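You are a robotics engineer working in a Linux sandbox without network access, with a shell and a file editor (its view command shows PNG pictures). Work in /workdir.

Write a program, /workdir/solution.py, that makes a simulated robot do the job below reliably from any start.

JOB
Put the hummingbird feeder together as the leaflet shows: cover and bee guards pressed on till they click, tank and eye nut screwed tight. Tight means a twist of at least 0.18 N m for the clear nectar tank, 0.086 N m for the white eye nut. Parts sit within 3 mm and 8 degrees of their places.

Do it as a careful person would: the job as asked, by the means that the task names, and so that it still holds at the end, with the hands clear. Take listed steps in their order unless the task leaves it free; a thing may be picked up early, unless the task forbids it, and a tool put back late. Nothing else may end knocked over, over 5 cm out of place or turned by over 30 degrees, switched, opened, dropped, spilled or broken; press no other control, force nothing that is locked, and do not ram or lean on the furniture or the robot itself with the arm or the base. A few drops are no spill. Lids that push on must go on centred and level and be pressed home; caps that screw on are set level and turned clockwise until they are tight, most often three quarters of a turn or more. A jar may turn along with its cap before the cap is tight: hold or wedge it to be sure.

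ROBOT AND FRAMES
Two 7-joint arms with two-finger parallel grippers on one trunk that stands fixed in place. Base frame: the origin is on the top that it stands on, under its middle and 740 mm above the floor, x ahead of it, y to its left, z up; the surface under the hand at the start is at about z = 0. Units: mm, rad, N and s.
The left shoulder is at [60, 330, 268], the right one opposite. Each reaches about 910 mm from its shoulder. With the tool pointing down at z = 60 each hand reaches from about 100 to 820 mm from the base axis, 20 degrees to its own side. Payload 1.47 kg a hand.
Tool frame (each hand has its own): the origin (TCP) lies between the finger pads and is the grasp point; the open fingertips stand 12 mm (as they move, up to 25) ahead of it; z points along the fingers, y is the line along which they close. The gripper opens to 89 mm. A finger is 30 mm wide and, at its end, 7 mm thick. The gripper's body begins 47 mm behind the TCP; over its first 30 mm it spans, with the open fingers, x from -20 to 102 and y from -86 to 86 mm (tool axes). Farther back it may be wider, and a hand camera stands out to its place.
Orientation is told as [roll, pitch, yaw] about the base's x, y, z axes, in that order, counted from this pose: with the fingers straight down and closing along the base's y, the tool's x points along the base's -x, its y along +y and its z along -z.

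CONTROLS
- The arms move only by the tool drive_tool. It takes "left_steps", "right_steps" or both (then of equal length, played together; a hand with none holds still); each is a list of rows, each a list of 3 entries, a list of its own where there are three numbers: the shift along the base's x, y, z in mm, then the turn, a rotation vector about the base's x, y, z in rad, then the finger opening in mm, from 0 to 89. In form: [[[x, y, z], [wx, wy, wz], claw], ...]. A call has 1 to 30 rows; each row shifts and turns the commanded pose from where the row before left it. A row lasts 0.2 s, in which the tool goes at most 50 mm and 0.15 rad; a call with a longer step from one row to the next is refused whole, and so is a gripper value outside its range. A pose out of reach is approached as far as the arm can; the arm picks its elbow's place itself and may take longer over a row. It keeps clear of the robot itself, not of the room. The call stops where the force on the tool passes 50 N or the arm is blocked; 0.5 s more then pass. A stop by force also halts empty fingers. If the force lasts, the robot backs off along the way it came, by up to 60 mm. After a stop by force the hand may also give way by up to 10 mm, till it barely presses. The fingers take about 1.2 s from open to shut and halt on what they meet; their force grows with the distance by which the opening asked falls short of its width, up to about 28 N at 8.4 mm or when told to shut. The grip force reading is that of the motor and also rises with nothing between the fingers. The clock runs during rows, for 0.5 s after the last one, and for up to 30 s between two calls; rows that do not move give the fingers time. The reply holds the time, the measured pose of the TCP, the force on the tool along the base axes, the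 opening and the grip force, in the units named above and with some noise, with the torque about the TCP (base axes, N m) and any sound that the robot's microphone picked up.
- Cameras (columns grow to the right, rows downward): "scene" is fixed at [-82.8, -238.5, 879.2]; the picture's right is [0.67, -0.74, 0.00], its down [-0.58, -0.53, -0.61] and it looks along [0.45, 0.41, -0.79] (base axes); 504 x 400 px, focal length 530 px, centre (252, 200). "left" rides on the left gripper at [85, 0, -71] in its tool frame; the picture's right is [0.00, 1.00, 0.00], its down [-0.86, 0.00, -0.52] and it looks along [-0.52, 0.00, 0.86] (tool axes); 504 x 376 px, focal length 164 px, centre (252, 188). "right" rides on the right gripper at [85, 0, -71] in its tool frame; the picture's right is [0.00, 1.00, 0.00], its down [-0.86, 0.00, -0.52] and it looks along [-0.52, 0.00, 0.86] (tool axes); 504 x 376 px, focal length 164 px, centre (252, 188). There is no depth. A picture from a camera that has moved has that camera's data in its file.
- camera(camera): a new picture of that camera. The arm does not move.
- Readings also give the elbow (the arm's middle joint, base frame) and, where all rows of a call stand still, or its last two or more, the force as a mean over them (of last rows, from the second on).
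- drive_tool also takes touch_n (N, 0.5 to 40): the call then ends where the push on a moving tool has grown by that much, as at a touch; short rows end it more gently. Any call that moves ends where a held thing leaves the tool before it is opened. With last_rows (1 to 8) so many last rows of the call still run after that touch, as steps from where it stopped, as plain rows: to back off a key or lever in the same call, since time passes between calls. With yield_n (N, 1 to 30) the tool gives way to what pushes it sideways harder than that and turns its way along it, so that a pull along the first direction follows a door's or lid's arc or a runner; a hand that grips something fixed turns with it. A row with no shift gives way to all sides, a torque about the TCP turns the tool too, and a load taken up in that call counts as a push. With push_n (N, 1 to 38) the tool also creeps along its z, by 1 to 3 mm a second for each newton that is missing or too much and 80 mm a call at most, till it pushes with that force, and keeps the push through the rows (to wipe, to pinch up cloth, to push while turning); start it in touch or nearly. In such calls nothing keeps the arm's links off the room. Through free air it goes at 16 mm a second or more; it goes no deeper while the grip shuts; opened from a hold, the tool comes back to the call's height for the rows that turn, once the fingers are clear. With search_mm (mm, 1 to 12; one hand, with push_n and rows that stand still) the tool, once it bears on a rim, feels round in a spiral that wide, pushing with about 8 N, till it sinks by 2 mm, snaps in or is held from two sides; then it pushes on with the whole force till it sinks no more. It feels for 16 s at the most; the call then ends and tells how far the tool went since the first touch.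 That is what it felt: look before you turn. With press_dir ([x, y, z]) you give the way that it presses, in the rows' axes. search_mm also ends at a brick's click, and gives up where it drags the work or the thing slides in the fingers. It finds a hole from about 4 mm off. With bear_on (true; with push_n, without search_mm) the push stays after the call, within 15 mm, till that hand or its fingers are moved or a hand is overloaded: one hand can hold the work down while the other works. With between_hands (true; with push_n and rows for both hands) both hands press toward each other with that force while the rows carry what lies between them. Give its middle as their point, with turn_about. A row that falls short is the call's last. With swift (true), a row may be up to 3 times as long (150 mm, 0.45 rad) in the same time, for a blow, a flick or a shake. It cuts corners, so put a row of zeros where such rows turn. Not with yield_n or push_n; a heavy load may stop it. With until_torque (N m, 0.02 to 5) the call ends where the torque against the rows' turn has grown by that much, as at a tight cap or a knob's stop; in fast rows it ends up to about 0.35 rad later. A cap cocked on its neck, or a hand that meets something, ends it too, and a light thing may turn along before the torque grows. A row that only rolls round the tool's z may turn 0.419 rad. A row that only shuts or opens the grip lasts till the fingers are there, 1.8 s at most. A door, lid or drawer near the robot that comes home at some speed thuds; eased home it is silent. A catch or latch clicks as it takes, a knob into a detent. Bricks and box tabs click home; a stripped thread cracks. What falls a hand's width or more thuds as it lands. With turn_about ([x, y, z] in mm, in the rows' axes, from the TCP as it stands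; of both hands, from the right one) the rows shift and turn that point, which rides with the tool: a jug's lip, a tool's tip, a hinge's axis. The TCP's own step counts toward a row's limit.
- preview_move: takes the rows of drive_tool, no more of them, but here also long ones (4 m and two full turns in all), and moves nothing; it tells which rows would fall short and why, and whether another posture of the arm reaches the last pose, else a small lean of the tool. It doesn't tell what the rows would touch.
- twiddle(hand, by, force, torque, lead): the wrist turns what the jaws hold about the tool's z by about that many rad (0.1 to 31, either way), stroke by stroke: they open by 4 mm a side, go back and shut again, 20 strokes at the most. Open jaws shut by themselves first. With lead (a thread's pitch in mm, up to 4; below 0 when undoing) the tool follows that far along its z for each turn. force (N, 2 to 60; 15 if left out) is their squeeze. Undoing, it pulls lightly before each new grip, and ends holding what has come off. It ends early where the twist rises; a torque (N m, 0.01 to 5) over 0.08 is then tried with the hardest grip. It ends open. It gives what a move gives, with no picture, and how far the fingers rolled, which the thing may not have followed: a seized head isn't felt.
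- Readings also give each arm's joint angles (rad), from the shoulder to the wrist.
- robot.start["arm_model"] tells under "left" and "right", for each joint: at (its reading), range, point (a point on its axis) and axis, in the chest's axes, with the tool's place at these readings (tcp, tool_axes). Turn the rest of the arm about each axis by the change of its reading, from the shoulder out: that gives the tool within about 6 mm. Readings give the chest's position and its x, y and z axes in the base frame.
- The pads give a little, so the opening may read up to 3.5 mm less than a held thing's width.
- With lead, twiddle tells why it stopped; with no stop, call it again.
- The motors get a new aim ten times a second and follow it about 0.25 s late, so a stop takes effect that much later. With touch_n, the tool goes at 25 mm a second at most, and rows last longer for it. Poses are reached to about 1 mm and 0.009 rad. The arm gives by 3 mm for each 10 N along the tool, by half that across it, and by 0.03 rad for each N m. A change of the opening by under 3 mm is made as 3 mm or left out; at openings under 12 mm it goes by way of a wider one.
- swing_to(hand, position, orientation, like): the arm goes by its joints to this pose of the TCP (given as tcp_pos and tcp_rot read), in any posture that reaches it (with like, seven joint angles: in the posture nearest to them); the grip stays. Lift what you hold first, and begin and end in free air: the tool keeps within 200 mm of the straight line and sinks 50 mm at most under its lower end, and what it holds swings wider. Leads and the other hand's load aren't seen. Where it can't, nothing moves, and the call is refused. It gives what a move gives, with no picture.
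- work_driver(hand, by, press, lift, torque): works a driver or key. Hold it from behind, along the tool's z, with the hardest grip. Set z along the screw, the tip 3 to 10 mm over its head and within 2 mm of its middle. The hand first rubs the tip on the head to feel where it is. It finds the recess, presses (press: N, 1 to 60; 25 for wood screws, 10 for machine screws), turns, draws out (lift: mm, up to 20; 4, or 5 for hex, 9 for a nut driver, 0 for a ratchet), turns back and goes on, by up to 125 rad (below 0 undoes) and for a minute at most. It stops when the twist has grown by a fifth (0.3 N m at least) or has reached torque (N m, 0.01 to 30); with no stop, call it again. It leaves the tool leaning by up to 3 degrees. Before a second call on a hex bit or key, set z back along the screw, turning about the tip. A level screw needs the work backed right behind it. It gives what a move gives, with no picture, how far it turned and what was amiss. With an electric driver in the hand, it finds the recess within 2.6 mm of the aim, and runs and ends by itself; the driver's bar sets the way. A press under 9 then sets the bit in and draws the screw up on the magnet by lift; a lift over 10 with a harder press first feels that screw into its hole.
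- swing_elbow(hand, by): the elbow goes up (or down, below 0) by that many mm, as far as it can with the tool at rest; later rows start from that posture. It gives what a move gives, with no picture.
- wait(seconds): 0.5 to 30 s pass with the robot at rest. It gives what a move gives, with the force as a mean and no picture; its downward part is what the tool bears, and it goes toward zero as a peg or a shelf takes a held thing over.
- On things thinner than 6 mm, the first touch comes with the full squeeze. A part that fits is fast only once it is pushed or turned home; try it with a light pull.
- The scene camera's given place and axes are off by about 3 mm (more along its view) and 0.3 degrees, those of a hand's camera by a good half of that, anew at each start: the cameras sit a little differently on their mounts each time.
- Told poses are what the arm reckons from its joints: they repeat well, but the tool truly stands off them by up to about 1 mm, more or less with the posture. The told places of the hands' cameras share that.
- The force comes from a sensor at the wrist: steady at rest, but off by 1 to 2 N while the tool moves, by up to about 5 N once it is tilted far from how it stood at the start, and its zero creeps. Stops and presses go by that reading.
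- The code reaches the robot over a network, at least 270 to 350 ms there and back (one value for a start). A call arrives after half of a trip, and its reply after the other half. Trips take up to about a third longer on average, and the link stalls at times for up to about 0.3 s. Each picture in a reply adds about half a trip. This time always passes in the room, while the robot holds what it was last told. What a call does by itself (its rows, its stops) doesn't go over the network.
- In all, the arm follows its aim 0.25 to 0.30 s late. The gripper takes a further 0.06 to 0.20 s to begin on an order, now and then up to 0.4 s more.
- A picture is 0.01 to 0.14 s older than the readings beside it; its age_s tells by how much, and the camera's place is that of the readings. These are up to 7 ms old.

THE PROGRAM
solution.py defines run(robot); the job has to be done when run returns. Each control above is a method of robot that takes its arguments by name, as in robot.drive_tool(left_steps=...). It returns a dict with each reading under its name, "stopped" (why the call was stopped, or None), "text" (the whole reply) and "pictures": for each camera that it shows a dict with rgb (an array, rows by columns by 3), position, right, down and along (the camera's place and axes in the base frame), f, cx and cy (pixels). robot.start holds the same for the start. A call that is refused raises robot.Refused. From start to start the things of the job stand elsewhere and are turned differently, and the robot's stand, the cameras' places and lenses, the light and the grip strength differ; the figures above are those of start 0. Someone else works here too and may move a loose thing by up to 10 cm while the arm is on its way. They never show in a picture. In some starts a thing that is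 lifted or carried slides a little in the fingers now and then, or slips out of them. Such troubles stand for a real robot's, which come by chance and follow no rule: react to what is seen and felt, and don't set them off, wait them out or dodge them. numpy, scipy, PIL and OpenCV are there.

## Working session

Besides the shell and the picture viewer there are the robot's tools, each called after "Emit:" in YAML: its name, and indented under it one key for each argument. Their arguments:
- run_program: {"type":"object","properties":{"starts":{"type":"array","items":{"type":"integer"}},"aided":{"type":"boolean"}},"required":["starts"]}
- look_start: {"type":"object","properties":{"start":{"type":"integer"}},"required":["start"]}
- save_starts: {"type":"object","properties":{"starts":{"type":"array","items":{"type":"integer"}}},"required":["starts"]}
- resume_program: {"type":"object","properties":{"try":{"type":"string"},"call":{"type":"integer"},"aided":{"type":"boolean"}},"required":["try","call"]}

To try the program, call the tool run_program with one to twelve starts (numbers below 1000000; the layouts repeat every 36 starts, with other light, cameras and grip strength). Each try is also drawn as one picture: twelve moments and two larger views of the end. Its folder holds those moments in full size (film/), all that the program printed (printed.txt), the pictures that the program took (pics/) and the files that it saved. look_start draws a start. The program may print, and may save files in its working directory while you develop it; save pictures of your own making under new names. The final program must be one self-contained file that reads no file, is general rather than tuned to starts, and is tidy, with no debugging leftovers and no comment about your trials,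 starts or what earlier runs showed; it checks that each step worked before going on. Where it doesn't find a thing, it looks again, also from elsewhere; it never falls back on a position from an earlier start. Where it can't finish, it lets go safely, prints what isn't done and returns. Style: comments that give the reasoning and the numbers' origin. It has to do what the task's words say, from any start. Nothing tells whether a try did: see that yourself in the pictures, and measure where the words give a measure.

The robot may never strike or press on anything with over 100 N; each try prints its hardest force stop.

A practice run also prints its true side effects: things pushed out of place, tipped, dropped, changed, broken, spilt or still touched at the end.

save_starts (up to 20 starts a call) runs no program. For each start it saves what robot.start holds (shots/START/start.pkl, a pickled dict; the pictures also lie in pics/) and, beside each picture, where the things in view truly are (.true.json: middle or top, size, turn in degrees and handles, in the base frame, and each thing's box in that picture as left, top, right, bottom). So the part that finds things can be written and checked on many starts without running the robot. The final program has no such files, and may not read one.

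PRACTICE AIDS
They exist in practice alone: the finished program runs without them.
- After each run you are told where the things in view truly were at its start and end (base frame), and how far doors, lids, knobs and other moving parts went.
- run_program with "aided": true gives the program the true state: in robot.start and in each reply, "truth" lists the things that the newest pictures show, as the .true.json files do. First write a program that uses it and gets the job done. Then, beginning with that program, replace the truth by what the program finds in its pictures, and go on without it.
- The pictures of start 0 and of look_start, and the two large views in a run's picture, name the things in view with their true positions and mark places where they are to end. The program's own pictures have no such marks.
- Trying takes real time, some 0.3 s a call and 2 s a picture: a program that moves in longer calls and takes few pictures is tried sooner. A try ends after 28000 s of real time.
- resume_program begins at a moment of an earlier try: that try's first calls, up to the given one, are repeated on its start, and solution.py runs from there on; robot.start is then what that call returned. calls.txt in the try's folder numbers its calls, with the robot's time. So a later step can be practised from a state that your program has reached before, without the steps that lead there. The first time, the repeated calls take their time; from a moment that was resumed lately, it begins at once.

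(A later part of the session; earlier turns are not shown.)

```bash
cd /workdir && cat src/80_job.py
```

```text
# ======================================================================================
# The job
# ======================================================================================

class Step:
    """One picture of the leaflet. seats: the part's poses on the cover. entry, lean: see Seat.
    proud: a part that first bears higher than this over its seat has missed the hole.
    press: the most (N) that it is pressed with in the grip to make it click.
    torque (N m), pitch: how tight it has to be screwed, and on what thread."""

    def __init__(self, kind, seats, entry, proud=3.5, lean=25 * DEG, press=0, torque=0.0, pitch=0.0):
        self.kind, self.seats, self.entry, self.proud, self.lean = kind, seats, entry, proud, lean
        self.press, self.torque, self.pitch = press, torque, pitch


def four_seats(radius, z):
    return [spin(EZ, k * PI / 2) @ pose((radius, 0, z)) for k in range(4)]


# Heights are those at which the parts come to rest. Both threads are 9 mm long.
STEPS = [Step(COVER, [np.eye(4)], 10, 6, lean=40 * DEG, press=48),
         Step(PERCH, four_seats(SOCKET_AT, DECK), 13, lean=32 * DEG),
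         Step(FLOWER, four_seats(TUBE_AT, DECK), 20),
         Step(GUARD, four_seats(TUBE_AT, DECK + 11.2), 9, press=22),
         Step(TANK, [pose(DECK * EZ)], 20, 12.5, torque=0.18, pitch=4.0),
         Step(HAT, [pose((DECK + TANK_TOP - 14) * EZ)], 61),
         Step(MOAT, [pose((DECK + TANK_TOP + 16) * EZ)], 33),
         Step(NUT, [pose((DECK + TANK_TOP + 38) * EZ)], 12, 12.5, torque=0.086, pitch=1.5)]
THREAD = 9.0

# The finished feeder's outline from above, perches included.
FOOTPRINT = np.concatenate([COVER.cloud] + [apply(S, PERCH.cloud) for S in STEPS[1].seats])[:, :2]
FOOTPRINT = FOOTPRINT[np.linalg.norm(FOOTPRINT, axis=1) > 64]
FOOTPRINT = FOOTPRINT[np.unique(np.round(FOOTPRINT / 3), axis=0, return_index=True)[1]]


def beside_feeder(thing, X):
    """How far, seen from above, a thing lies from the finished feeder with its cover at X."""
    cloud = apply(inv(X) @ thing.X, thing.kind.cloud)[:, :2]
    cloud = cloud[np.linalg.norm(cloud, axis=1) < 150]
    return float(np.linalg.norm(cloud[:, None] - FOOTPRINT, axis=2).min()) if len(cloud) else FAR


class Builder(Watcher):
    """Puts the feeder together."""

    def __init__(self, robot):
        super().__init__(robot)
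        self.barred = []        # tool poses at which a grip has failed
        self.detours = 0        # how often the next part has been set down on its way
        self.yaw = 0.0          # that the cover is to get
        self.doubts = []        # what is fitted but not as it should be
        self.held_back = np.zeros(3)        # the sum of the shifts made under the present push

    # ---- What to do next -------------------------------------------------------------

    def base(self):
        """The basin, with or without its cover."""
        return self.feeder or self.find(BASIN)[0]

    def cover_pose(self):
        if self.feeder is not None:
            return self.feeder.X
        return pose(self.base().X[:3, 3] + COVER_SEAT * EZ, rot(EZ * self.yaw))

    def find(self, kind):
        """The loose parts of a kind, the best seen first; looks the table over if none is known."""
        for turn in (0.0, 0.35, -0.35):
            if self.scene.loose(kind):
                break
            self.survey(turn)
        if not self.scene.loose(kind):
            raise Trouble(f"no {kind.name} is to be found")
        return sorted(self.scene.loose(kind), key=lambda t: -t.rating)

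    def free_seats(self, step):
        if step.kind is COVER:
            return [] if self.feeder else step.seats
        taken = [t.seat for t in self.feeder_parts() if t.kind is step.kind]
        return [S for S in step.seats if all(norm((S - T)[:3, 3]) > 10 for T in taken)]

    def seats(self, step):
        X = self.cover_pose()
        return [Seat(step.kind, X @ S, step.entry, step.lean, step.torque > 0) for S in self.free_seats(step)]

    def strain(self, hand, points):
        """By how much places lie outside the ring in which an arm works most freely."""
        radius = np.linalg.norm((points - self.rig.arms[hand].shoulder)[..., :2], axis=-1)
        return np.maximum(np.abs(radius - 450) - 100, 0)

    def fitters(self):
        """The hand that reaches the feeder best, and the other if it does nearly as well."""
        strains = {hand: self.strain(hand, self.base().middle) for hand in HANDS}
        hands = sorted(HANDS, key=strains.get)
        return hands[:1 + int(strains[hands[1]] < strains[hands[0]] + 50)]

    def spots(self, kind, hand, count, without=None):
        """Free places on the table that this hand reaches, as does a hand that reaches the feeder."""
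        scene, feeder = self.scene, self.base().middle
        x, y = (a.ravel() for a in np.meshgrid(np.arange(100, 800, 20.0), np.arange(-800, 800, 20.0)))
        places = np.c_[x, y, 0 * x]
        size = kind.radius if kind is not TANK else 30
        free = np.linalg.norm(places - feeder * (1, 1, 0), axis=1) - 130
        for thing in scene.things:
            if thing is not without:
                free = np.minimum(free, box_distances(thing.kind.box, apply(inv(thing.X), places))[0])
        for foot in [arm.shoulder * (1, 1, 0) for arm in self.rig.arms.values()] + [np.zeros(3)]:
            free = np.minimum(free, np.linalg.norm(places - foot, axis=1) - 200)
        strain = self.strain(hand, places) + self.strain(self.fitters()[0], places)
        cost = np.maximum(size + 90 - free, 0) + 0.5 * strain + 0.05 * np.linalg.norm(places - feeder, axis=1)
        out = []
        for margin, k in itertools.product((70, 25), np.argsort(cost)):     # from the table's edge
            if len(out) == count:
                break
            if (free[k] > size + 12 and scene.on_table(places[k], size + margin)
                    and all(norm(places[k] - p) > 70 for p in out)):
                out.append(places[k])
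        return out

    def plan(self, thing, goals_for, hands=HANDS):
        """The cheapest plan of either hand; goals_for(hand) gives the goals."""
        best = None
        for hand in hands:
            goals = goals_for(hand)
            plan = goals and Planner(self.room(hand, thing), hand, thing.kind).plan(thing.X, goals, self.barred)
            if plan:
                plan.cost += 0.2 * (hand in self.aside) + 0.3 * (hand not in self.calibrated)
                best = plan if best is None or plan.cost < best.cost else best
        return best

    def plan_aside(self, thing, hands=HANDS):
        """A plan to a free place, lying as it is best fitted from, or else a step toward that."""
        kind, best = thing.kind, None
        now = kind.lie_of(thing.X)[0]
        lies = sorted(range(len(kind.lies)), key=lambda k: (k > 0, k == now, -kind.lies[k] @ kind.lies[0]))
        for count in (3, 10):
            for k in lies:
                plan = self.plan(thing, lambda hand: [Spot(kind, kind.lies[k], xy)
                                                      for xy in self.spots(kind, hand, count, thing)], hands)
                if plan:
                    # Taking it once more will cost about 3.5. A mere change of place helps once.
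                    plan.cost += (k > 0) * (3.5 + 20 * (k == now and thing.moved))
                    best = plan if best is None or plan.cost < best.cost else best
                if best and best.cost < 6:
                    return best
            if best:
                break
        return best

    def plan_for(self, thing, step, hands=HANDS):
        """Straight to a seat, unless that is awkward and setting the part down first is not."""
        direct = step and self.plan(thing, lambda hand: self.seats(step),
                                    [hand for hand in self.fitters() if hand in hands])
        if direct and direct.cost < 3 + self.tries:
            return direct
        aside = self.plan_aside(thing, hands)
        return aside if not direct or (aside and aside.cost + 1 < direct.cost) else direct

    # ---- Taking and letting go -------------------------------------------------------

    def fetch(self, kind, step, only=None):
        """Takes a part of that kind, for the step's seats if it can be, else for a free place.
        Gives the plan; None if the only part that was wanted has gone."""
        thing, looked = only, {}
        for _ in range(8):
            if thing in self.scene.things and (thing is only or thing in looked):
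                things = [thing]
            elif only is not None:
                return None
            else:       # those nearest to the feeder would be in the way later
                things = self.find(kind)[:kind.count]
                things.sort(key=lambda t: norm(t.middle - self.base().middle))
            # The hand that has just looked at it has the first say.
            plans = ((t, looked.get(t) in HANDS and self.plan_for(t, step, [looked[t]]) or self.plan_for(t, step))
                     for t in things)
            thing, plan = next(((t, p) for t, p in plans if p), (things[0], None))
            self.note("plan", kind.name, thing.X, plan)
            if plan is None:
                if looked.get(thing) == "afresh":
                    return self.fetch_neighbour(thing, step)
                # Its pose may be mistaken, and the grips that failed may have done so for that.
                looked[thing], thing.range, self.barred = "afresh", np.inf, []
                self.look_round(thing.middle)
            elif isinstance(plan.goal, Seat) and plan.hand not in self.calibrated:
                self.calibrate(plan.hand, self.base())
            elif looked.get(thing) == plan.hand:
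                self.take(thing, plan)
                return plan
            else:
                before = thing.middle
                self.inspect(plan.hand, thing, plan.pick)
                looked[thing] = plan.hand if norm(thing.middle - before) < 25 else None
        raise Trouble(f"the {kind.name} could not be taken")

    def fetch_neighbour(self, thing, step):
        """Where the hand can't get at a part, it clears away the nearest other one."""
        def distance(t):
            return box_distances(t.kind.box, apply(inv(t.X), thing.middle[None]))[0, 0]

        near = [t for kind in PARTS[1:] for t in self.scene.loose(kind) if t is not thing and distance(t) < 130]
        neighbour = step and next((t for t in sorted(near, key=distance) if self.plan_aside(t)), None)
        if not neighbour:
            raise Trouble(f"there is no way to take the {thing.kind.name}")
        return self.fetch(neighbour.kind, None, neighbour)

    def stand_off(self, kind, G, width):
        """How far back along its fingers the hand is free of a part that it holds at G."""
        nearest = apply(inv(G), kind.hull)[:, 2].min()
        return float(np.clip(tip_z(open_for(width)) - nearest + 6, 12, 45))

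    def take(self, thing, plan):
        rig, hand, kind = self.rig, plan.hand, thing.kind
        rig.fingers(hand, open_for(plan.width))
        before = backed(plan.pick, self.stand_off(kind, plan.G, plan.width))
        if not self.visit(hand, before) or not rig.in_reach(hand, rig.rows(hand, [plan.pick, plan.lifted])):
            self.barred.append(plan.pick)
            raise Trouble(f"the {hand} hand can't get at the {kind.name}")
        rig.settle_at(hand, before)
        thing.range = np.inf        # from here on it may have been disturbed
        stopped = rig.drive(hand, [plan.pick], mm=4, touch_n=5)
        if not stopped:
            rig.settle_at(hand, plan.pick, 0.6)
            rig.fingers(hand, 0)
        if stopped or not -4 < rig.opening(hand) - plan.width < 2:
            self.barred.append(plan.pick)
            rig.fingers(hand, open_for(plan.width))
            rig.drive(hand, [before])
            raise Trouble(f"the grip on the {kind.name} failed")
        # The pads centre the part and square it up; what is left of the hand's error stays.
        off = (inv(plan.pick) @ rig.tool(hand))[:3, 3]
        self.load = Load(hand, kind, plan.G @ pose(off * (1, 0, 1)), plan.width, thing.X)
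        self.scene.things.remove(thing)
        self.move(hand, [plan.lifted], mm=11)

    def let_go(self):
        """Opens the fingers a little and draws them back; gives the part as it was left."""
        rig, load, self.load = self.rig, self.load, None
        thing = Thing(load.kind, rig.tool(load.hand) @ inv(load.G))
        thing.moved = True
        self.scene.things.append(thing)
        rig.fingers(load.hand, open_for(load.width))
        back = backed(rig.tool(load.hand), self.stand_off(load.kind, load.G, load.width))
        rig.drive(load.hand, [back], mm=15)
        return thing

    def lower(self, T, below, force):
        """Sinks till it bears with that force, at most so far below pose T; False if it doesn't."""
        rig, hand = self.rig, self.load.hand
        at = rig.tool(hand)
        stopped = rig.drive(hand, [shifted(at, (T[2, 3] - below - at[2, 3]) * EZ)], mm=1.5, touch_n=force)
        if stopped and "force on the tool changed" not in stopped:
            raise Trouble(f"setting the {self.load.kind.name} down was stopped ({stopped})")
        return bool(stopped)

    def bring_over(self, T, height):
        above = shifted(T, height * EZ)
        self.travel(self.load.hand, above)
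        self.rig.settle_at(self.load.hand, above)

    def rest_for(self, goals, like):
        """The best pose for the load at one of the goals; of equals, the one most like a pose."""
        load = self.load
        planner = Planner(self.room(load.hand), load.hand, load.kind, 0.0)
        rests = [planner.best_rest(goal, load.G, load.width, like=like) + (goal,) for goal in goals]
        cost, rest, goal = min(rests, key=lambda r: r[0], default=(np.inf, None, None))
        return rest, goal

    def free_rest(self):
        """Where the load can be left: lying as well as this grip allows, or else where it lay."""
        load, kind = self.load, self.load.kind
        places = self.spots(kind, load.hand, 8)
        lies = sorted(kind.lies, key=lambda d: Spot(kind, d, (0, 0)).lean(load.G) - (d is kind.lies[0]))
        back = [Seat(kind, load.origin, LIFT, twins=False)]
        for goals in [[Spot(kind, d, xy) for xy in places] for d in lies] + [back]:
            rest, goal = self.rest_for(goals, None)
            if rest is not None:
                return rest, goal
        raise Trouble(f"there is no place for the {kind.name}")

    def put_down(self, plan=None):
        """Sets the load down, once a look has shown that the place is still free."""
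        load, kind = self.load, self.load.kind
        for attempt in range(3):
            rest, goal = self.free_rest() if attempt or plan is None else (plan.rest, plan.goal)
            near, T = apply(rest, kind.middle), rest @ load.G
            pictures = self.look(load.hand, near * (1, 1, 0), 20, T[2, 3] + 60, T)
< truncated lines 289-329 >
...     rig.sounds.clear()
            load.weight = rig.read(hand, "contact_force")[2]
            if (self.slide_in(step, T) or self.caught()) and self.make_fast(step, rest):
                return
            self.rise(hand, T[2, 3] + step.entry + 10)
            if load.slid:
                break
        self.put_down()

    def make_fast(self, step, rest):
        """Screws or presses the load home, lets go and checks it; False if it isn't on its thread."""
        hand, name = self.load.hand, step.kind.name
        if step.torque and not self.screw(step, rest @ self.load.G):
            return False
        self.press(hand, step.press)
        thing = self.let_go()
        # A pop while screwing is the cover's; a push down the feeder's axis clicks it on again.
        for _ in range(3):
            if (step.kind is GUARD and not self.clicked()) or (step.torque and self.last_heard() == "pop"):
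                self.press_on_top(hand, thing)
        if step.press and not self.clicked():
            raise Trouble(f"the {name} did not click")
        if self.last_heard() == "pop":
            self.doubts.append(f"something came unclicked when the {name} was fitted")
        self.check_seat(hand, step, thing, inv(self.cover_pose()) @ rest)
        return True

    def slide_in(self, step, T):
        """Lowers the load into its seat, feeling for the hole if it bears on the rim."""
        rig, hand = self.rig, self.load.hand

        def is_in():
            return rig.tool(hand)[2, 3] - T[2, 3] <= step.proud or self.clicked()

        if not self.lower(T, 10, 7):
            return False
        self.note("touch", step.kind.name, (rig.tool(hand) - T)[:3, 3])
        if not is_in():
            rig.stand(hand, 3, push_n=9, search_mm=3, press_dir=[0, 0, -1])
            if not is_in():     # it may have found the hole and be jammed in it
                rig.drive(hand, [shifted(rig.tool(hand), 4 * EZ)])
                if not self.lower(T, 10, 7):
                    return False
            self.note("after search", (rig.tool(hand) - T)[:3, 3])
        return is_in()

    def caught(self):
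        """Pulls lightly: a load that has caught brings the feeder's weight (1.8 N and more) with
        it, and is then set down again."""
        rig, load = self.rig, self.load
        rig.play(load.hand, rig.slide(load.hand, 7 * EZ, 3) + rig.still(load.hand, 3))
        extra = load.weight - rig.read(load.hand, "contact_force")[2]
        self.note("pull", extra)
        if extra > 0.9:
            rig.play(load.hand, rig.slide(load.hand, -6 * EZ, 4))
        return extra > 0.9

    def last_heard(self):
        """A push fit snaps or clicks as it takes, and pops when it comes apart."""
        return (["nothing"] + re.findall("snap|click|pop", " ".join(self.rig.sounds)))[-1]

    def clicked(self):
        return self.last_heard() in ("snap", "click")

    def hold_back(self, hand, start):
        """Under load the arm creeps outward and would drag the feeder; this shift undoes that.
        The arm gives by 0.15 mm for each newton across the tool."""
        off = start - self.rig.tool(hand)[:3, 3] + 0.15 * self.rig.read(hand, "contact_force")
        shift = np.clip(off, -2, 2) * (1, 1, 0)
        self.held_back = self.held_back + shift
        return shift

    def relieve(self, hand):
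        """Takes the push off, and those shifts with it, or the hand would spring on letting go."""
        rig, shift, self.held_back = self.rig, -self.held_back, np.zeros(3)
        if rig.read(hand, "contact_force")[2] > 5:
            rig.play(hand, rig.slide(hand, shift, 6), push_n=3, press_dir=[0, 0, -1])

    def press(self, hand, most):
        """Pushes harder and harder till the click is heard. Past the 38 N that push_n goes to,
        each mm that the arm is told to sink adds 2.2 N."""
        rig, start = self.rig, self.rig.tool(hand)[:3, 3]
        for push in (15, 22, 28, 33, 38, 42, 45, 48):
            if self.clicked() or push > most:
                break
            back = self.hold_back(hand, start)
            if push <= 38:
                rig.play(hand, rig.slide(hand, back, 5), push_n=push, press_dir=[0, 0, -1])
            else:
                sink = np.clip((push - rig.read(hand, "contact_force")[2]) / 2.2, 0, 2.5)
                rig.play(hand, rig.slide(hand, back - sink * EZ, 2) + rig.still(hand, 2))
            self.note("press", push, rig.tool(hand)[:3, 3] - start, rig.read(hand, "contact_force"), rig.sounds)
        self.relieve(hand)

    def press_on_top(self, hand, thing):
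        """The pads can't push as hard as the shut fingertips can."""
        rig, at = self.rig, self.rig.tool(hand)
        top = apply(thing.X, (0, 0, thing.kind.hull[:, 2].max()))
        T = turned(at, align(at[:3, 2], -EZ), at[:3, 3])
        T[:3, 3] = top + (tip_z(0) + 12) * EZ
        self.rise(hand, T[2, 3])
        rig.fingers(hand, 0)
        rig.drive(hand, [T])
        rig.settle_at(hand, T)
        rig.drive(hand, [shifted(T, -25 * EZ)], mm=1.5, touch_n=5)
        self.press(hand, 48)
        rig.play(hand, rig.slide(hand, 20 * EZ, 3))

    def roll(self, hand):
        return self.rig.arms[hand].polar(self.rig.tool(hand), self.rig.joints(hand))[3]

    def turn(self, hand, angle, row, shift=np.zeros(3), **options):
        """Turns the tool clockwise in rows of that many rad; gives the reason if it was stopped."""
        count = math.ceil(abs(angle) / row)
        rows = [[(shift / count).tolist(), [0, 0, -angle / count], 0]] * count
        return self.rig.play(hand, rows, **options)

    def screw(self, step, T):
        """Turns the load clockwise, stroke by stroke, till it is tight; T: the tool's pose then.
        False: it has not caught the thread, or was cocked and has been turned back."""
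        rig, hand = self.rig, self.load.hand
        start, zeros = rig.tool(hand)[:3, 3], [rig.twist(hand)]
        length = 2 * PI * THREAD / step.pitch
        total, best = 0.0, 0.0
        for _ in range(30):
            if self.roll(hand) < -2.1 or not self.holds():
                if len(zeros) == 1 and not (self.holds() and self.caught()):
                    return False
                place = np.r_[start[:2], max(start[2] - total / length * THREAD, T[2, 3])]
                zeros.append(self.regrip(place))
            before, zero = self.roll(hand), np.mean(zeros[-4:])
            # With so light a push the feeder turns along before harm is done.
            stopped = self.turn(hand, before + 2.5, 0.2, push_n=7, until_torque=0.6 * step.torque)
            twist = rig.twist(hand) - zero
            self.note("twist", twist, total + before - self.roll(hand), stopped is not None, rig.tool(hand)[:3, 3], rig.read(hand, "contact_force"))
            if stopped or twist > 0.6 * step.torque or total > 1.3 * length:
                best = max(best, self.tighten(hand, step.torque, zero))
            total += before - self.roll(hand)
            if best > step.torque and len(zeros) == 1 and rig.tool(hand)[2, 3] > T[2, 3] + THREAD / 2:
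                self.turn(hand, -total - 0.3, 0.1)
                return False
            if best > 1.5 * step.torque or total > 1.8 * length:
                break
        if best < 1.1 * step.torque:
            self.doubts.append(f"the {step.kind.name} is not tight ({best:.2f} N m)")
        return True

    def tighten(self, hand, torque, zero):
        """Short turns, up to 1.5 times the twist asked for; gives the most that was reached.
        The feeder is held by its friction on the table, 10 to 15 mm times the push. A hard push
        on its top can lever the cover off, so the push grows only when the twist doesn't."""
        rig, start = self.rig, self.rig.tool(hand)[:3, 3]
        best, push = 0.0, 90 * torque
        for count in range(24):
            if best > 1.5 * torque or self.roll(hand) < -2.6 or (count > 6 and best < 0.6 * torque):
                break
            self.turn(hand, 0.06, 0.015, self.hold_back(hand, start), push_n=min(push, 36))
            twist = rig.twist(hand) - zero
            self.note("tighten", twist, push, rig.tool(hand)[:3, 3] - start, rig.read(hand, "contact_force"))
            if 0.6 * torque < twist < best + 0.15 * torque:
                push += 12 * torque
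            best = max(best, twist)
        self.relieve(hand)
        return best

    def regrip(self, place):
        """Lets go, winds the wrist back and grips again there; gives the torque sensor's zero."""
        rig, load, hand = self.rig, self.load, self.load.hand
        at, angle = rig.tool(hand), PI if load.kind.fold else 1.45 * PI
        at = turned(at, align(at[:3, 2], -EZ), at[:3, 3])
        again = pose(place, rot(angle * EZ) @ at[:3, :3])
        # The fingers have to clear the nut's eye, and the palm the tank's stem.
        rig.asked[hand] = open_for(max(load.width, 29))
        up = [shifted(turned(at, a * EZ, at[:3, 3]), 8 * EZ) for a in (0, angle / 2, angle)]
        rig.play(hand, rig.still(hand, 1) + rig.rows(hand, up[:1])
                 + rig.rows(hand, up[1:], rad=0.4, start=up[0]) + rig.rows(hand, [again], start=up[-1]))
        rig.settle_at(hand, again, 1.0)
        zero = rig.twist(hand)
        rig.fingers(hand, 0)
        if not self.holds():
            self.lost = self.let_go().middle
            raise Trouble(f"the new grip on the {load.kind.name} failed")
        return zero

    def on_thread(self, step):
        """The part of a step that has been left standing on its thread, if any."""
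        seat = self.cover_pose() @ step.seats[0]
        return next((t for t in self.scene.loose(step.kind) if step.torque and t.X[2, 2] > 0.98
                     and norm((t.X - seat)[:2, 3]) < 30 and abs((t.X - seat)[2, 3]) < 15), None)

    def go_on_screwing(self, step, thing):
        """Grips such a part where it stands, without lifting it."""
        hand = self.fitters()[0]
        self.measure_base(hand, None, apply(thing.X, thing.kind.hull)[:, 2].max() + 60)
        self.inspect(hand, thing)
        plan = self.on_thread(step) and self.plan(thing, lambda _: self.seats(step), [hand])
        if plan:
            plan.lifted = plan.pick
            self.take(thing, plan)
            self.rig.sounds.clear()
            self.load.weight = 0.0
            if not self.make_fast(step, plan.rest):
                self.put_down()

    def check_seat(self, hand, step, thing, place):
        """Looks whether the part is in its seat; if not, it is looked for like a fallen one."""
        scene, kind = self.scene, step.kind
        if kind is COVER:
            scene.things.remove(self.base())
            thing.kind, thing.X, self.feeder = BOWL, upright(thing.X, COVER_SEAT), thing
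        else:
            thing.seat, thing.X = place, self.feeder.X @ place
        top = max(apply(t.X, t.kind.hull)[:, 2].max() for t in self.feeder_parts())
        pictures = self.measure_base(hand, self.rig.tool(hand), top + 55)
        if kind is not COVER:
            others = [t for t in scene.things if t is not thing]
            X, found = fit(kind, thing.X, pictures, (2, 2, 4, 0.1, 0.1, 0.2), (4, 2, 1.5), others=others)
            overlap = match(kind, [thing.X], thing.middle, 2, scene.masks(kind, thing.middle, pictures, others))[0][0]
            self.note("seated", kind.name, (X - thing.X)[:3, 3], kind.turn_between(X, thing.X) / DEG, found, overlap)
            if found < 0.5 and overlap < 0.3 and not (step.press or step.torque):
                scene.things.remove(thing)
                self.lost = thing.middle
                raise Trouble(f"the {kind.name} is not in its seat")
        self.tries, self.detours, self.barred = 0, 0, []

    def make_room(self, width):
        """Moves away the parts that are within that width of where the feeder will be. Before
        the cover is on, it is first given the turn that keeps the feeder clearest of all else."""
        for _ in range(6):
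            base = self.base()
            things = [t for t in self.scene.things
                      if t is not base and t.seat is None and t.kind is not COVER]
            if self.feeder is None:
                def crowding(yaw):
                    X = pose(base.X[:3, 3], rot(EZ * yaw))
                    return sum((1 if t.kind in PARTS else 3) * max(25 - beside_feeder(t, X), 0) ** 2
                               for t in things)
                self.yaw = min(np.arange(0, 90, 5) * DEG, key=crowding)
            close = [t for t in things if t.kind in PARTS and beside_feeder(t, self.cover_pose()) < width]
            if not close:
                return
            plan = self.fetch(close[0].kind, None, close[0])
            if plan:
                self.put_down(plan)

    def advance(self, step):
        """One try at bringing one part of the step nearer to its seat."""
        if TANK in self.scene.missing():        # standing, it is tall enough to be in the arms' way
            self.find(TANK)
        if self.on_thread(step):
            return self.go_on_screwing(step, self.on_thread(step))
        if self.detours == 3:       # something may be in the hand's way at the seat
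            self.detours += 1
            self.make_room(35)
        elif step.kind is COVER and self.tries < 3:
            self.make_room(10)
        plan = self.fetch(step.kind, step)
        if plan and isinstance(plan.goal, Seat):
            self.fit_on(step, plan)
        elif plan:
            self.detours += 1
            self.put_down(plan)

    def recover(self):
        """After trouble: looks where a part has fallen, and frees the hands."""
        rig, load = self.rig, self.load
        if load is not None and not self.holds():
            self.load, self.lost = None, rig.tool(load.hand)[:3, 3]
        if self.lost is not None:
            near, self.lost = self.lost, None
            self.look_round(near)
        if self.load is not None:
            self.put_down()

    def finish(self):
        """Sets down what is still held, right where it is if need be, and parks both hands."""
        rig, load = self.rig, self.load
        if load is not None:
            at = rig.tool(load.hand)
            rig.drive(load.hand, [shifted(at, -at[2, 3] * EZ)], mm=5, touch_n=3)
            self.let_go()
        for hand in HANDS:
            try:
                self.step_aside(hand)
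            except Trouble as trouble:
                print(f"Trouble: {trouble}.")

    def next_step(self):
        return next((step for step in STEPS if self.free_seats(step)), None)

    def prepare(self):
        self.find_leaflet()
        self.get_ready()
        self.survey()

    def build(self):
        while self.next_step() and self.tries < 10 and self.bumps < 3:
            self.tries += 1
            try:
                self.recover()
                self.advance(self.next_step())
            except Trouble as trouble:
                print(f"Trouble: {trouble}.")
        self.finish()
```

```bash
cd /workdir && cat src/30_robot.py src/50_rig.py src/70_move.py
```

```text
# ======================================================================================
# The shapes of the hand and the arm
# ======================================================================================

HANDS = ("left", "right")


def other(hand):
    return HANDS[1 - HANDS.index(hand)]


def tip_z(opening):
    """How far the fingertips stand ahead of the TCP: each swings on a 55 mm parallel link."""
    return 12 + math.sqrt(55 ** 2 - (35.5 - (89 - opening) / 2) ** 2) - 42


# Boxes (x0, x1, y0, y1, z0, z1) measured with the other hand's camera. In the tool frame: the
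# palm, the body, the wrist, the cable box, the camera and its stalk.
HAND_BOXES = np.array([(-27, 31, -51, 51, -80, -47), (-37, 37, -51, 51, -150, -80),
                       (-42, 42, -42, 42, -290, -150), (-60, -30, -18, 18, -122, -78),
                       (72, 108, -15, 15, -98, -62), (30, 80, -8, 8, -128, -82)], float)
# From a pad's face and tip: the tip, the pad and the two parts of the linkage.
FINGER_BOXES = np.array([(-15, 15, 0, 7, -10, 0), (-15, 15, 0, 13, -44, -10),
                         (-15, 15, 0, 28, -56, -40), (-9, 9, 0, 51, -100, -52)], float)


def finger_boxes(opening, shut_to=None):
    """The boxes of both fingers; with shut_to, all that they sweep while they shut that far."""
    inner = opening if shut_to is None else shut_to
    tips = [tip_z(o) for o in np.linspace(inner, opening, 4)]
    one = FINGER_BOXES + (0, 0, inner / 2, opening / 2, min(tips), max(tips))
    return np.r_[one, one[:, [0, 1, 3, 2, 4, 5]] * (1, 1, -1, -1, 1, 1)]


def hand_boxes(opening, shut_to=None):
    return np.r_[finger_boxes(opening, shut_to), HAND_BOXES]


def box_corners(boxes):
    return np.concatenate([boxes[:, c] for c in itertools.product((0, 1), (2, 3), (4, 5))])


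def box_distances(boxes, points):
    """The distance of each point (columns) from each box (rows); below 0 inside it."""
    p, b = points.T.astype(np.float32), boxes.astype(np.float32)[..., None]
    x, y, z = (np.maximum(b[:, 2 * k] - p[k], p[k] - b[:, 2 * k + 1]) for k in range(3))
    inside = np.minimum(np.maximum(np.maximum(x, y), z), 0)
    return np.sqrt(np.maximum(x, 0) ** 2 + np.maximum(y, 0) ** 2 + np.maximum(z, 0) ** 2) + inside


def segment_distances(a, b, points):
    t = np.clip((points - a) @ (b - a) / max(float((b - a) @ (b - a)), 1e-9), 0, 1)
    return np.linalg.norm(points - a - t[:, None] * (b - a), axis=1)


def about_y(a):
    c, s, o = np.cos(a), np.sin(a), np.zeros_like(a)
    return np.stack([c, o, s, o, o + 1, o, -s, o, c], -1).reshape(np.shape(a) + (3, 3))


def about_z(a):
    c, s, o = np.cos(a), np.sin(a), np.zeros_like(a)
    return np.stack([c, -s, o, s, c, o, o, o, o + 1], -1).reshape(np.shape(a) + (3, 3))


def mirrored(*balls):
    return np.array([(x, side * y, z, r) for x, y, z, r in balls for side in (1, -1)[:1 + (y > 0)]], float)


def placed(T, balls):
    return np.c_[apply(T, balls[:, :3]), balls[:, 3]]


# The links as balls (x, y, z, radius) in their own frames: foot, shoulder, upper arm, forearm,
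# wrist, hand and open fingers. They are fitted to where preview_move says that the robot would meet itself,
# which they foretell within 8 mm.
LINKS = [mirrored((0, 0, 0, 72), (13, 0, 68, 65), (7, 0, 140, 59), (-70, 0, 35, 40)),
         mirrored((0, 0, -74, 64), (21, 0, 0, 47), (-7, 83, 3, 53)),
         mirrored((-30, 52, 86, 68), (-11, 0, 161, 72), (20, 0, 230, 58), (52, 30, 293, 60)),
         mirrored((-60, 0, 50, 58), (-77, 0, 110, 50), (-77, 0, 170, 45), (-78, 15, 215, 38),
                  (-83, 38, 258, 38), (-78, 25, 300, 36), (-78, 40, 341, 39)),
         mirrored((15, 19, 5, 52), (-40, 40, 0, 40)),
         mirrored((0, 0, -116, 51), (92, 0, -83, 21), (-27, 0, -90, 36), (0, 0, -172, 45),
                  (0, 0, -228, 38)),
         mirrored((0, 44, -3, 23), (0, 72, -64, 16))]
LINK_OF = np.repeat(np.arange(len(LINKS)), [len(balls) for balls in LINKS])
# Which of them can meet: the foot, the shoulder and the upper arm, any link past their next.
CAN_MEET = (LINK_OF <= 2) & (LINK_OF[:, None] >= LINK_OF + 2) & (LINK_OF[:, None] <= 5)
# The robot keeps its fingers out of a drum round each arm's foot; they may reach in under it.
FOOT = Kind("arm's foot", None, [lathe([(0, 0), (66, 0), (66, 33), (83, 33), (83, 105), (0, 105)], 48)],
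            0, (0, 0, 0), [])
# The stand of the overhead camera between the arms.
MAST = np.r_[[(3, 0, 27, 44), (-18, 0, 45, 41), (-7, 0, 87, 30)],
             np.linspace((-13, 0, 125, 21), (-84, 0, 450, 24), 12),
             np.linspace((-88, 0, 480, 31), (-110, 0, 750, 35), 7)]
CAMERA = np.array([85.0, 0, -71])       # in the tool's frame


def with_cables(balls):
    """An arm's balls, widened to take in all that shows of it in a picture."""
    return balls + np.outer(LINK_OF > 0, (0, 0, 0, 16))


def ball_gaps(a, b):
    return np.linalg.norm(a[:, None, :3] - b[:, :3], axis=2) - a[:, None, 3] - b[:, 3]


class Arm:
    """The kinematics of one arm. With all joints at 0 it points straight up; joints 1, 3, 5
    and 7 then turn about z and the others about y. The links are those of arm_model."""

    UPPER = np.array([52.5, 0, 293.0])      # shoulder to elbow
    FORE = np.array([-77.5, 0, 342.5])      # elbow to wrist
    HAND = np.array([-76.0, 0, 246.8])      # wrist to TCP

    def __init__(self, start, hand):
        model = start["arm_model"][hand]
        self.shoulder = np.array(start["chest position"]) + model["point"][0]
        self.limits = np.array(model["range"])
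        mirror = np.sign(model["axis"][0][2])       # the left arm's joints count the other way
        self.signs = np.array([mirror, 1, mirror, 1, mirror, 1, mirror])
        self.side = np.sign(self.shoulder[1])

    def frames(self, q):
        """The poses of the LINKS at the joint readings q."""
        q = np.asarray(q, float) * self.signs
        R1 = about_z(q[0])
        R3 = R1 @ about_y(q[1]) @ about_z(q[2])
        R4 = R3 @ about_y(q[3])
        R6 = R4 @ about_z(q[4]) @ about_y(q[5])
        elbow = self.shoulder + R3 @ self.UPPER
        wrist = elbow + R4 @ self.FORE
        tool = pose(wrist + R6 @ self.HAND, R6 @ about_z(q[6] + PI))
        return [pose(self.shoulder * (1, 1, 0)), pose(self.shoulder, R1), pose(self.shoulder, R3),
                pose(elbow, R4), pose(wrist, R6), tool, tool]

    def balls(self, q):
        return np.concatenate([placed(T, balls) for T, balls in zip(self.frames(q), LINKS)])

    def postures(self, T):
        """All postures that reach T, the last joint taken in steps of 3 degrees.

        That joint fixes the wrist's place, its distance fixes the elbow's bend, and the forearm
        must be square to the sixth axis. Gives joint readings, elbows and wrists."""
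        q7 = np.tile(np.arange(-PI, PI, 3 * DEG), 2)
        branch = np.repeat([1.0, -1.0], len(q7) // 2)
        R6 = T[:3, :3] @ about_z(-q7 - PI)
        wrist = T[:3, 3] - R6 @ self.HAND
        d = wrist - self.shoulder
        span = np.linalg.norm(d, axis=1)
        d /= span[:, None]
        a, b = norm(self.UPPER), norm(self.FORE)
        bend = (span ** 2 - a * a - b * b) / (2 * a * b)
        q4 = (math.atan2(*self.UPPER[::2]) - math.atan2(*self.FORE[::2])
              + np.arccos(np.clip(bend, -1, 1)))
        in_plane = self.UPPER + about_y(q4) @ self.FORE
        lean = np.arctan2(in_plane[:, 0], in_plane[:, 2])
        y6 = R6[:, :, 1]
        along = (d * y6).sum(1)
        e1 = y6 - along[:, None] * d
        size = np.maximum(np.linalg.norm(e1, axis=1), 1e-9)
        e1 /= size[:, None]
        k = -along / size / np.tan(q4 - lean)
        ok = (np.abs(bend) < 1) & (np.abs(k) < 1)
        u = k[:, None] * e1 + (branch * np.sqrt(np.maximum(1 - k * k, 0)))[:, None] * np.cross(d, e1)
        y3, z3 = np.cross(d, u), np.cos(lean)[:, None] * d - np.sin(lean)[:, None] * u
        y3, z3, R6, q4, q7, wrist = (x[ok] for x in (y3, z3, R6, q4, q7, wrist))
        R3 = np.stack([np.cross(y3, z3), y3, z3], 2)
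        rest = np.swapaxes(R3 @ about_y(q4), 1, 2) @ R6
        q = np.stack([np.arctan2(z3[:, 1], z3[:, 0]), np.arccos(np.clip(z3[:, 2], -1, 1)),
                      np.arctan2(R3[:, 2, 1], -R3[:, 2, 0]), q4,
                      np.arctan2(-rest[:, 0, 1], rest[:, 1, 1]),
                      np.arctan2(-rest[:, 2, 0], rest[:, 2, 2]), q7], 1)
        twin = q * (1, -1, 1, 1, 1, 1, 1) + (PI, 0, PI, 0, 0, 0, 0)      # the shoulder's other way
        q = np.r_[q, twin]
        q[:, [0, 2]] = wrap(q[:, [0, 2]])
        q *= self.signs
        ok = ((q > self.limits[:, 0] + 0.01) & (q < self.limits[:, 1] - 0.01))[:, :6].all(1)
        elbow = self.shoulder + R3 @ self.UPPER
        return q[ok], np.r_[elbow, elbow][ok], np.r_[wrist, wrist][ok]

    def swivel(self, elbow, wrist):
        """How far the elbow is swung out of the upright plane through shoulder and wrist."""
        d, v = wrist - self.shoulder, elbow - self.shoulder
        side = np.cross(d, EZ)
        up = np.cross(side, d) / np.linalg.norm(d, axis=-1, keepdims=True)
        return np.abs(np.arctan2((v * side).sum(-1), (v * up).sum(-1)))

    def is_up(self, q, within):
        """Whether it is in one of the postures that posture() gives, but for so much swivel."""
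        elbow, wrist = (T[:3, 3] for T in self.frames(q)[3:5])
        return self.swivel(elbow, wrist) < within and max(abs(q[2]), abs(q[4])) < 1.9

    def posture(self, T):
        """The elbow-up posture that reaches T with room left in all joints, or None.

        The arm moves its joints as little as it can, so it stays in this family of postures,
        in which its links are well above the hand."""
        q, elbow, wrist = self.postures(T)
        swivel = self.swivel(elbow, wrist)
        ok = ((swivel < 15 * DEG) & (np.abs(q[:, 2]) < PI / 2) & (q[:, 3] > 0.75) & (q[:, 3] < 3.06)
              & (np.abs(q[:, 4]) < 1.5))
        if not ok.any():
            return None
        q = q[ok][np.hypot(swivel[ok], 0.25 * q[ok, 4]).argmin()]
        return q if abs(q[6]) < 2.9 else None

    def polar(self, T, q=None):
        """T as seen from the shoulder: azimuth, radius, height, roll (0: the camera outward) and
        lean (2). The roll is wound as the last joint is in posture q."""
        p = T[:3, 3] - self.shoulder
        R = rot(-EZ * heading(p)) @ T[:3, :3]
        lean = align(-EZ, R[:, 2])
        wound = 0.0 if q is None else -self.signs[6] * q[6]
        roll = wound + wrap(heading(rot(-lean) @ R[:, 0]) - wound)
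        return np.array([heading(p), norm(p[:2]), T[2, 3], roll, lean[0], lean[1]])

    def pose_at(self, azimuth, radius, z, roll=0.0, lean_x=0.0, lean_y=0.0):
        return pose(self.shoulder * (1, 1, 0) + radius * level(azimuth) + z * EZ,
                    rot(EZ * azimuth) @ rot((lean_x, lean_y, 0)) @ down(roll + PI))


# ======================================================================================
# The robot's controls
# ======================================================================================

ROW_MM, ROW_RAD, ROWS = 48.0, 0.145, 30      # just under drive_tool's limits


class Rig:
    """Sends calls to the robot and keeps the newest readings."""

    def __init__(self, robot):
        self.robot, self.reply = robot, dict(robot.start)
        self.arms = {hand: Arm(robot.start, hand) for hand in HANDS}
        self.mounts = {hand: np.zeros(6) for hand in HANDS}
        self.asked = {hand: float(robot.start[hand + "_opening"]) for hand in HANDS}
        self.sounds = []

    def call(self, control, **arguments):
        self.reply.update(getattr(self.robot, control)(**arguments))
        self.sounds += re.findall(r"heard: (.*)", self.reply["text"])
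        return self.reply

    def read(self, hand, name):
        return np.array(self.reply[hand + "_" + name], float)

    def tool(self, hand):
        return pose(self.read(hand, "tcp_pos"),
                    Rotation.from_euler("xyz", self.read(hand, "tcp_rot")).as_matrix() @ DOWN)

    def joints(self, hand):
        return self.read(hand, "joint angles")

    def opening(self, hand):
        return float(self.read(hand, "opening"))

    def shapes(self, hand=None):
        """The robot as balls, without the hand that looks."""
        return np.concatenate([MAST] + [with_cables(arm.balls(self.joints(h)))[(LINK_OF < 5) | (h != hand)]
                                        for h, arm in self.arms.items()])

    def picture(self, hand, shot=None):
        shot = shot or self.call("camera", camera=hand)["pictures"][hand]
        return Picture(shot, self.shapes(hand), self.tool(hand), self.opening(hand), self.mounts[hand])

    def rows(self, hand, poses, mm=ROW_MM, rad=ROW_RAD, start=None):
        """The rows that lead through the poses, from start or else from the measured pose."""
        out, at = [], self.tool(hand) if start is None else start
        for T in poses:
            shift, turn = T[:3, 3] - at[:3, 3], rotvec(T[:3, :3] @ at[:3, :3].T)
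            n = max(1, math.ceil(norm(shift) / mm), math.ceil(norm(turn) / rad))
            out += [[(shift / n).tolist(), (turn / n).tolist(), self.asked[hand]]] * n
            at = T
        return out

    def slide(self, hand, by, count):
        return [[(np.asarray(by, float) / count).tolist(), [0, 0, 0], self.asked[hand]] for _ in range(count)]

    def still(self, hand, count):
        return self.slide(hand, (0, 0, 0), count)

    def in_reach(self, hand, rows):
        try:
            return "fall short" not in self.call("preview_move", **{hand + "_steps": rows})["text"]
        except self.robot.Refused:
            return False

    def play(self, hand, rows, **options):
        """Runs rows; gives the reason if they were stopped."""
        for first in range(0, len(rows), ROWS):
            stopped = self.call("drive_tool", **{hand + "_steps": rows[first:first + ROWS]},
                                **options)["stopped"]
            if stopped:
                return stopped
        return None

    def drive(self, hand, poses, mm=ROW_MM, rad=ROW_RAD, **options):
        return self.play(hand, self.rows(hand, poses, mm, rad), **options)

    def stand(self, hand, count, **options):
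        return self.play(hand, self.still(hand, count), **options)

    def fingers(self, hand, opening):
        self.asked[hand] = float(np.clip(opening, 0, 89))
        self.stand(hand, 1)

    def settle_at(self, hand, T, within=0.45):
        """A move ends up to 1 mm off, by chance; it is repeated till it ends nearer."""
        for _ in range(4):
            at = self.tool(hand)
            off = (at - T)[:3, 3]
            if norm(off[:2]) < within and abs(off[2]) < 1.2 and norm(rotvec(inv(T) @ at)) < 0.015:
                return
            self.drive(hand, [T])

    def twist(self, hand):
        """The torque about the vertical on the resting tool: the mean of the last reading and a
        new one, each good to 0.01 N m."""
        last = self.read(hand, "ft_torque")[2]
        return float(last + self.call("wait", seconds=0.5)[hand + "_ft_torque"][2]) / 2


# ======================================================================================
# Moving about
# ======================================================================================

class Trouble(Exception):
    """A step has not worked. It may be tried again after a new look."""


class Load:
    """A part in a hand. G: the tool's pose in the part's frame. origin: where it lay."""

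    def __init__(self, hand, kind, G, width, origin):
        self.hand, self.kind, self.G, self.width, self.origin = hand, kind, G, width, origin
        self.slid = False       # whether it has been seen to move between the pads
        self.weight = 0.0       # the upward force read just before it was lowered to its seat


HIGH = 350.0        # a tool at this height clears the leaflet (265 mm) and the finished feeder


class Mover:
    """Takes the hands from place to place, one at a time while the other waits aside."""

    def __init__(self, robot):
        self.rig, self.scene = Rig(robot), Scene()
        self.load = None            # the Load while a part is held
        self.aside = set()          # the hands that are parked
        self.bumps = 0              # moves that were stopped by a force
        self.lost = None            # a place where things have to be looked at anew

    def room(self, hand, without=None, now=False):
        """The room with the other arm as it stands now, or else as it will stand once parked."""
        rig, idle = self.rig, other(hand)
        q = rig.joints(idle)
        if not now and idle not in self.aside:
            q = next((rig.arms[idle].posture(T) for T in self.parking_places(idle)), q)
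        return Room(rig.arms[hand], np.r_[MAST, rig.arms[idle].balls(q)],
                    [t for t in self.scene.things if t is not without], self.scene.leaflet)

    def state(self, hand):
        """The opening that the fingers have or are going to, and the hand's load."""
        load = self.load if self.load is not None and self.load.hand == hand else None
        return max(self.rig.asked[hand], self.rig.opening(hand)), load

    def holds(self):
        """The pads give, so the opening may read 3.5 mm less than the part is wide."""
        return self.rig.opening(self.load.hand) > max(self.load.width - 5, 1.2)

    def move(self, hand, poses, **options):
        """A drive that has to arrive."""
        stopped = self.rig.drive(hand, poses, **options)
        self.check_arrival(hand, poses[-1], stopped)

    def check_arrival(self, hand, goal, stopped):
        if self.state(hand)[1] is not None and not self.holds():
            raise Trouble(f"the {self.load.kind.name} has slipped out")
        # The arm may still be on its way, or have been sprung by a push when it set out.
        for again in (lambda: self.rig.stand(hand, 3), lambda: self.rig.drive(hand, [goal], mm=4)):
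            if not stopped and 3 < norm((goal - self.rig.tool(hand))[:3, 3]) < 20:
                stopped = again()
        off = inv(goal) @ self.rig.tool(hand)
        if "force" in (stopped or ""):
            self.bumps, self.lost = self.bumps + 1, self.rig.tool(hand)[:3, 3]
        if stopped or norm(off[:3, 3]) > 4 or norm(rotvec(off)) > 0.06:
            raise Trouble(f"the {hand} hand did not arrive ({stopped or 'out of reach'})")

    def rise(self, hand, z):
        T = self.rig.tool(hand)
        if T[2, 3] < z - 2:
            self.rig.drive(hand, [shifted(T, (z - T[2, 3]) * EZ)])

    def elbow_up(self, hand):
        rig = self.rig
        if not rig.arms[hand].is_up(rig.joints(hand), 24 * DEG):
            rig.call("swing_elbow", hand=hand, by=400)

    def right_posture(self, hand):
        """Brings the arm into the postures that the planning counts on, by its joints if need be.
        Such a swing may sink by 50 mm and stray by 200 mm, so it is made high up."""
        rig, arm = self.rig, self.rig.arms[hand]
        self.elbow_up(hand)
        if arm.is_up(rig.joints(hand), 45 * DEG):
            return
        azimuth, radius, _, roll, *_ = arm.polar(rig.tool(hand))
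        if not self.follow_route(hand, arm.pose_at(azimuth, np.clip(radius, 330, 550), HIGH + 90, roll)):
            self.rise(hand, HIGH + 90)
        room = self.room(hand, now=True)
        poses = [arm.pose_at(arm.side * a * DEG, 380, HIGH + 90) for a in (0, 30, -30, 60)]
        for T in sorted(poses, key=lambda T: -min(room.behind(T[:3, 3]), 250)):
            try:
                rig.call("swing_to", hand=hand, position=T[:3, 3].tolist(), like=arm.posture(T).tolist(),
                         orientation=Rotation.from_matrix(T[:3, :3] @ DOWN).as_euler("xyz").tolist())
                return
            except rig.robot.Refused:
                continue

    def get_ready(self):
        """Lifts both hands and turns their last joints away from the ends of their range."""
        for hand in HANDS:
            self.rise(hand, HIGH)
            arm = self.rig.arms[hand]
            at = arm.polar(self.rig.tool(hand), self.rig.joints(hand))
            self.rig.drive(hand, [arm.pose_at(*at[:3], np.clip(at[3], -1.8, 1.8))])
            self.right_posture(hand)

    def parking_places(self, hand):
        """High up, and as far from the other arm as the railing allows."""
        arm = self.rig.arms[hand]
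        room = Room(arm, MAST, [], self.scene.leaflet)
        for azimuth, radius in itertools.product((60, 85, 110, 135, 35, 15, 0, -15), (400, 330, 270)):
            T = arm.pose_at(arm.side * azimuth * DEG, radius, HIGH)
            if room.allows(T, 89.0):
                yield T

    def step_aside(self, hand):
        if hand not in self.aside:
            self.right_posture(hand)
            if any(self.follow_route(hand, T) for T in itertools.islice(self.parking_places(hand), 5)):
                self.aside.add(hand)

    def visit(self, hand, goal, opening=None):
        """Takes a hand to a pose, where empty fingers get that opening; False if there is no way."""
        self.step_aside(other(hand))
        self.aside.discard(hand)
        self.right_posture(hand)
        return self.follow_route(hand, goal, opening if self.state(hand)[1] is None else None)

    def can_look_from(self, room, hand, T):
        """Empty fingers are opened wide for a picture."""
        opening, load = self.state(hand)
        return room.allows(T, 89.0 if load is None else opening, load)

    def travel(self, hand, goal):
        if not self.visit(hand, goal):
            raise Trouble(f"there is no free way for the {hand} hand")

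    def follow_route(self, hand, goal, opening=None):
        """Takes the first free way that the robot's own preview passes; False if there is none."""
        rig = self.rig
        router = Router(self.room(hand, now=True), rig.tool(hand), rig.joints(hand), goal, *self.state(hand))
        for legs in router.ways():
            stride = max(2, math.ceil(sum(map(len, legs)) / (ROWS - len(legs))))
            rows = rig.rows(hand, [T for leg in legs for T in leg[::-stride][::-1]], np.inf, np.inf)
            if len(rows) > 1 and not rig.in_reach(hand, rows):
                continue
            rows, at = [], None
            for leg in legs:        # a still row at each corner keeps the arm from cutting it
                rows += rig.still(hand, int(at is not None)) + rig.rows(hand, leg, start=at)
                at = leg[-1]
            if opening not in (None, rig.asked[hand]):
                rig.asked[hand] = opening
                rows += rig.still(hand, 1)
            self.check_arrival(hand, goal, rig.play(hand, rows))
            self.elbow_up(hand)
            return True
        return False
```

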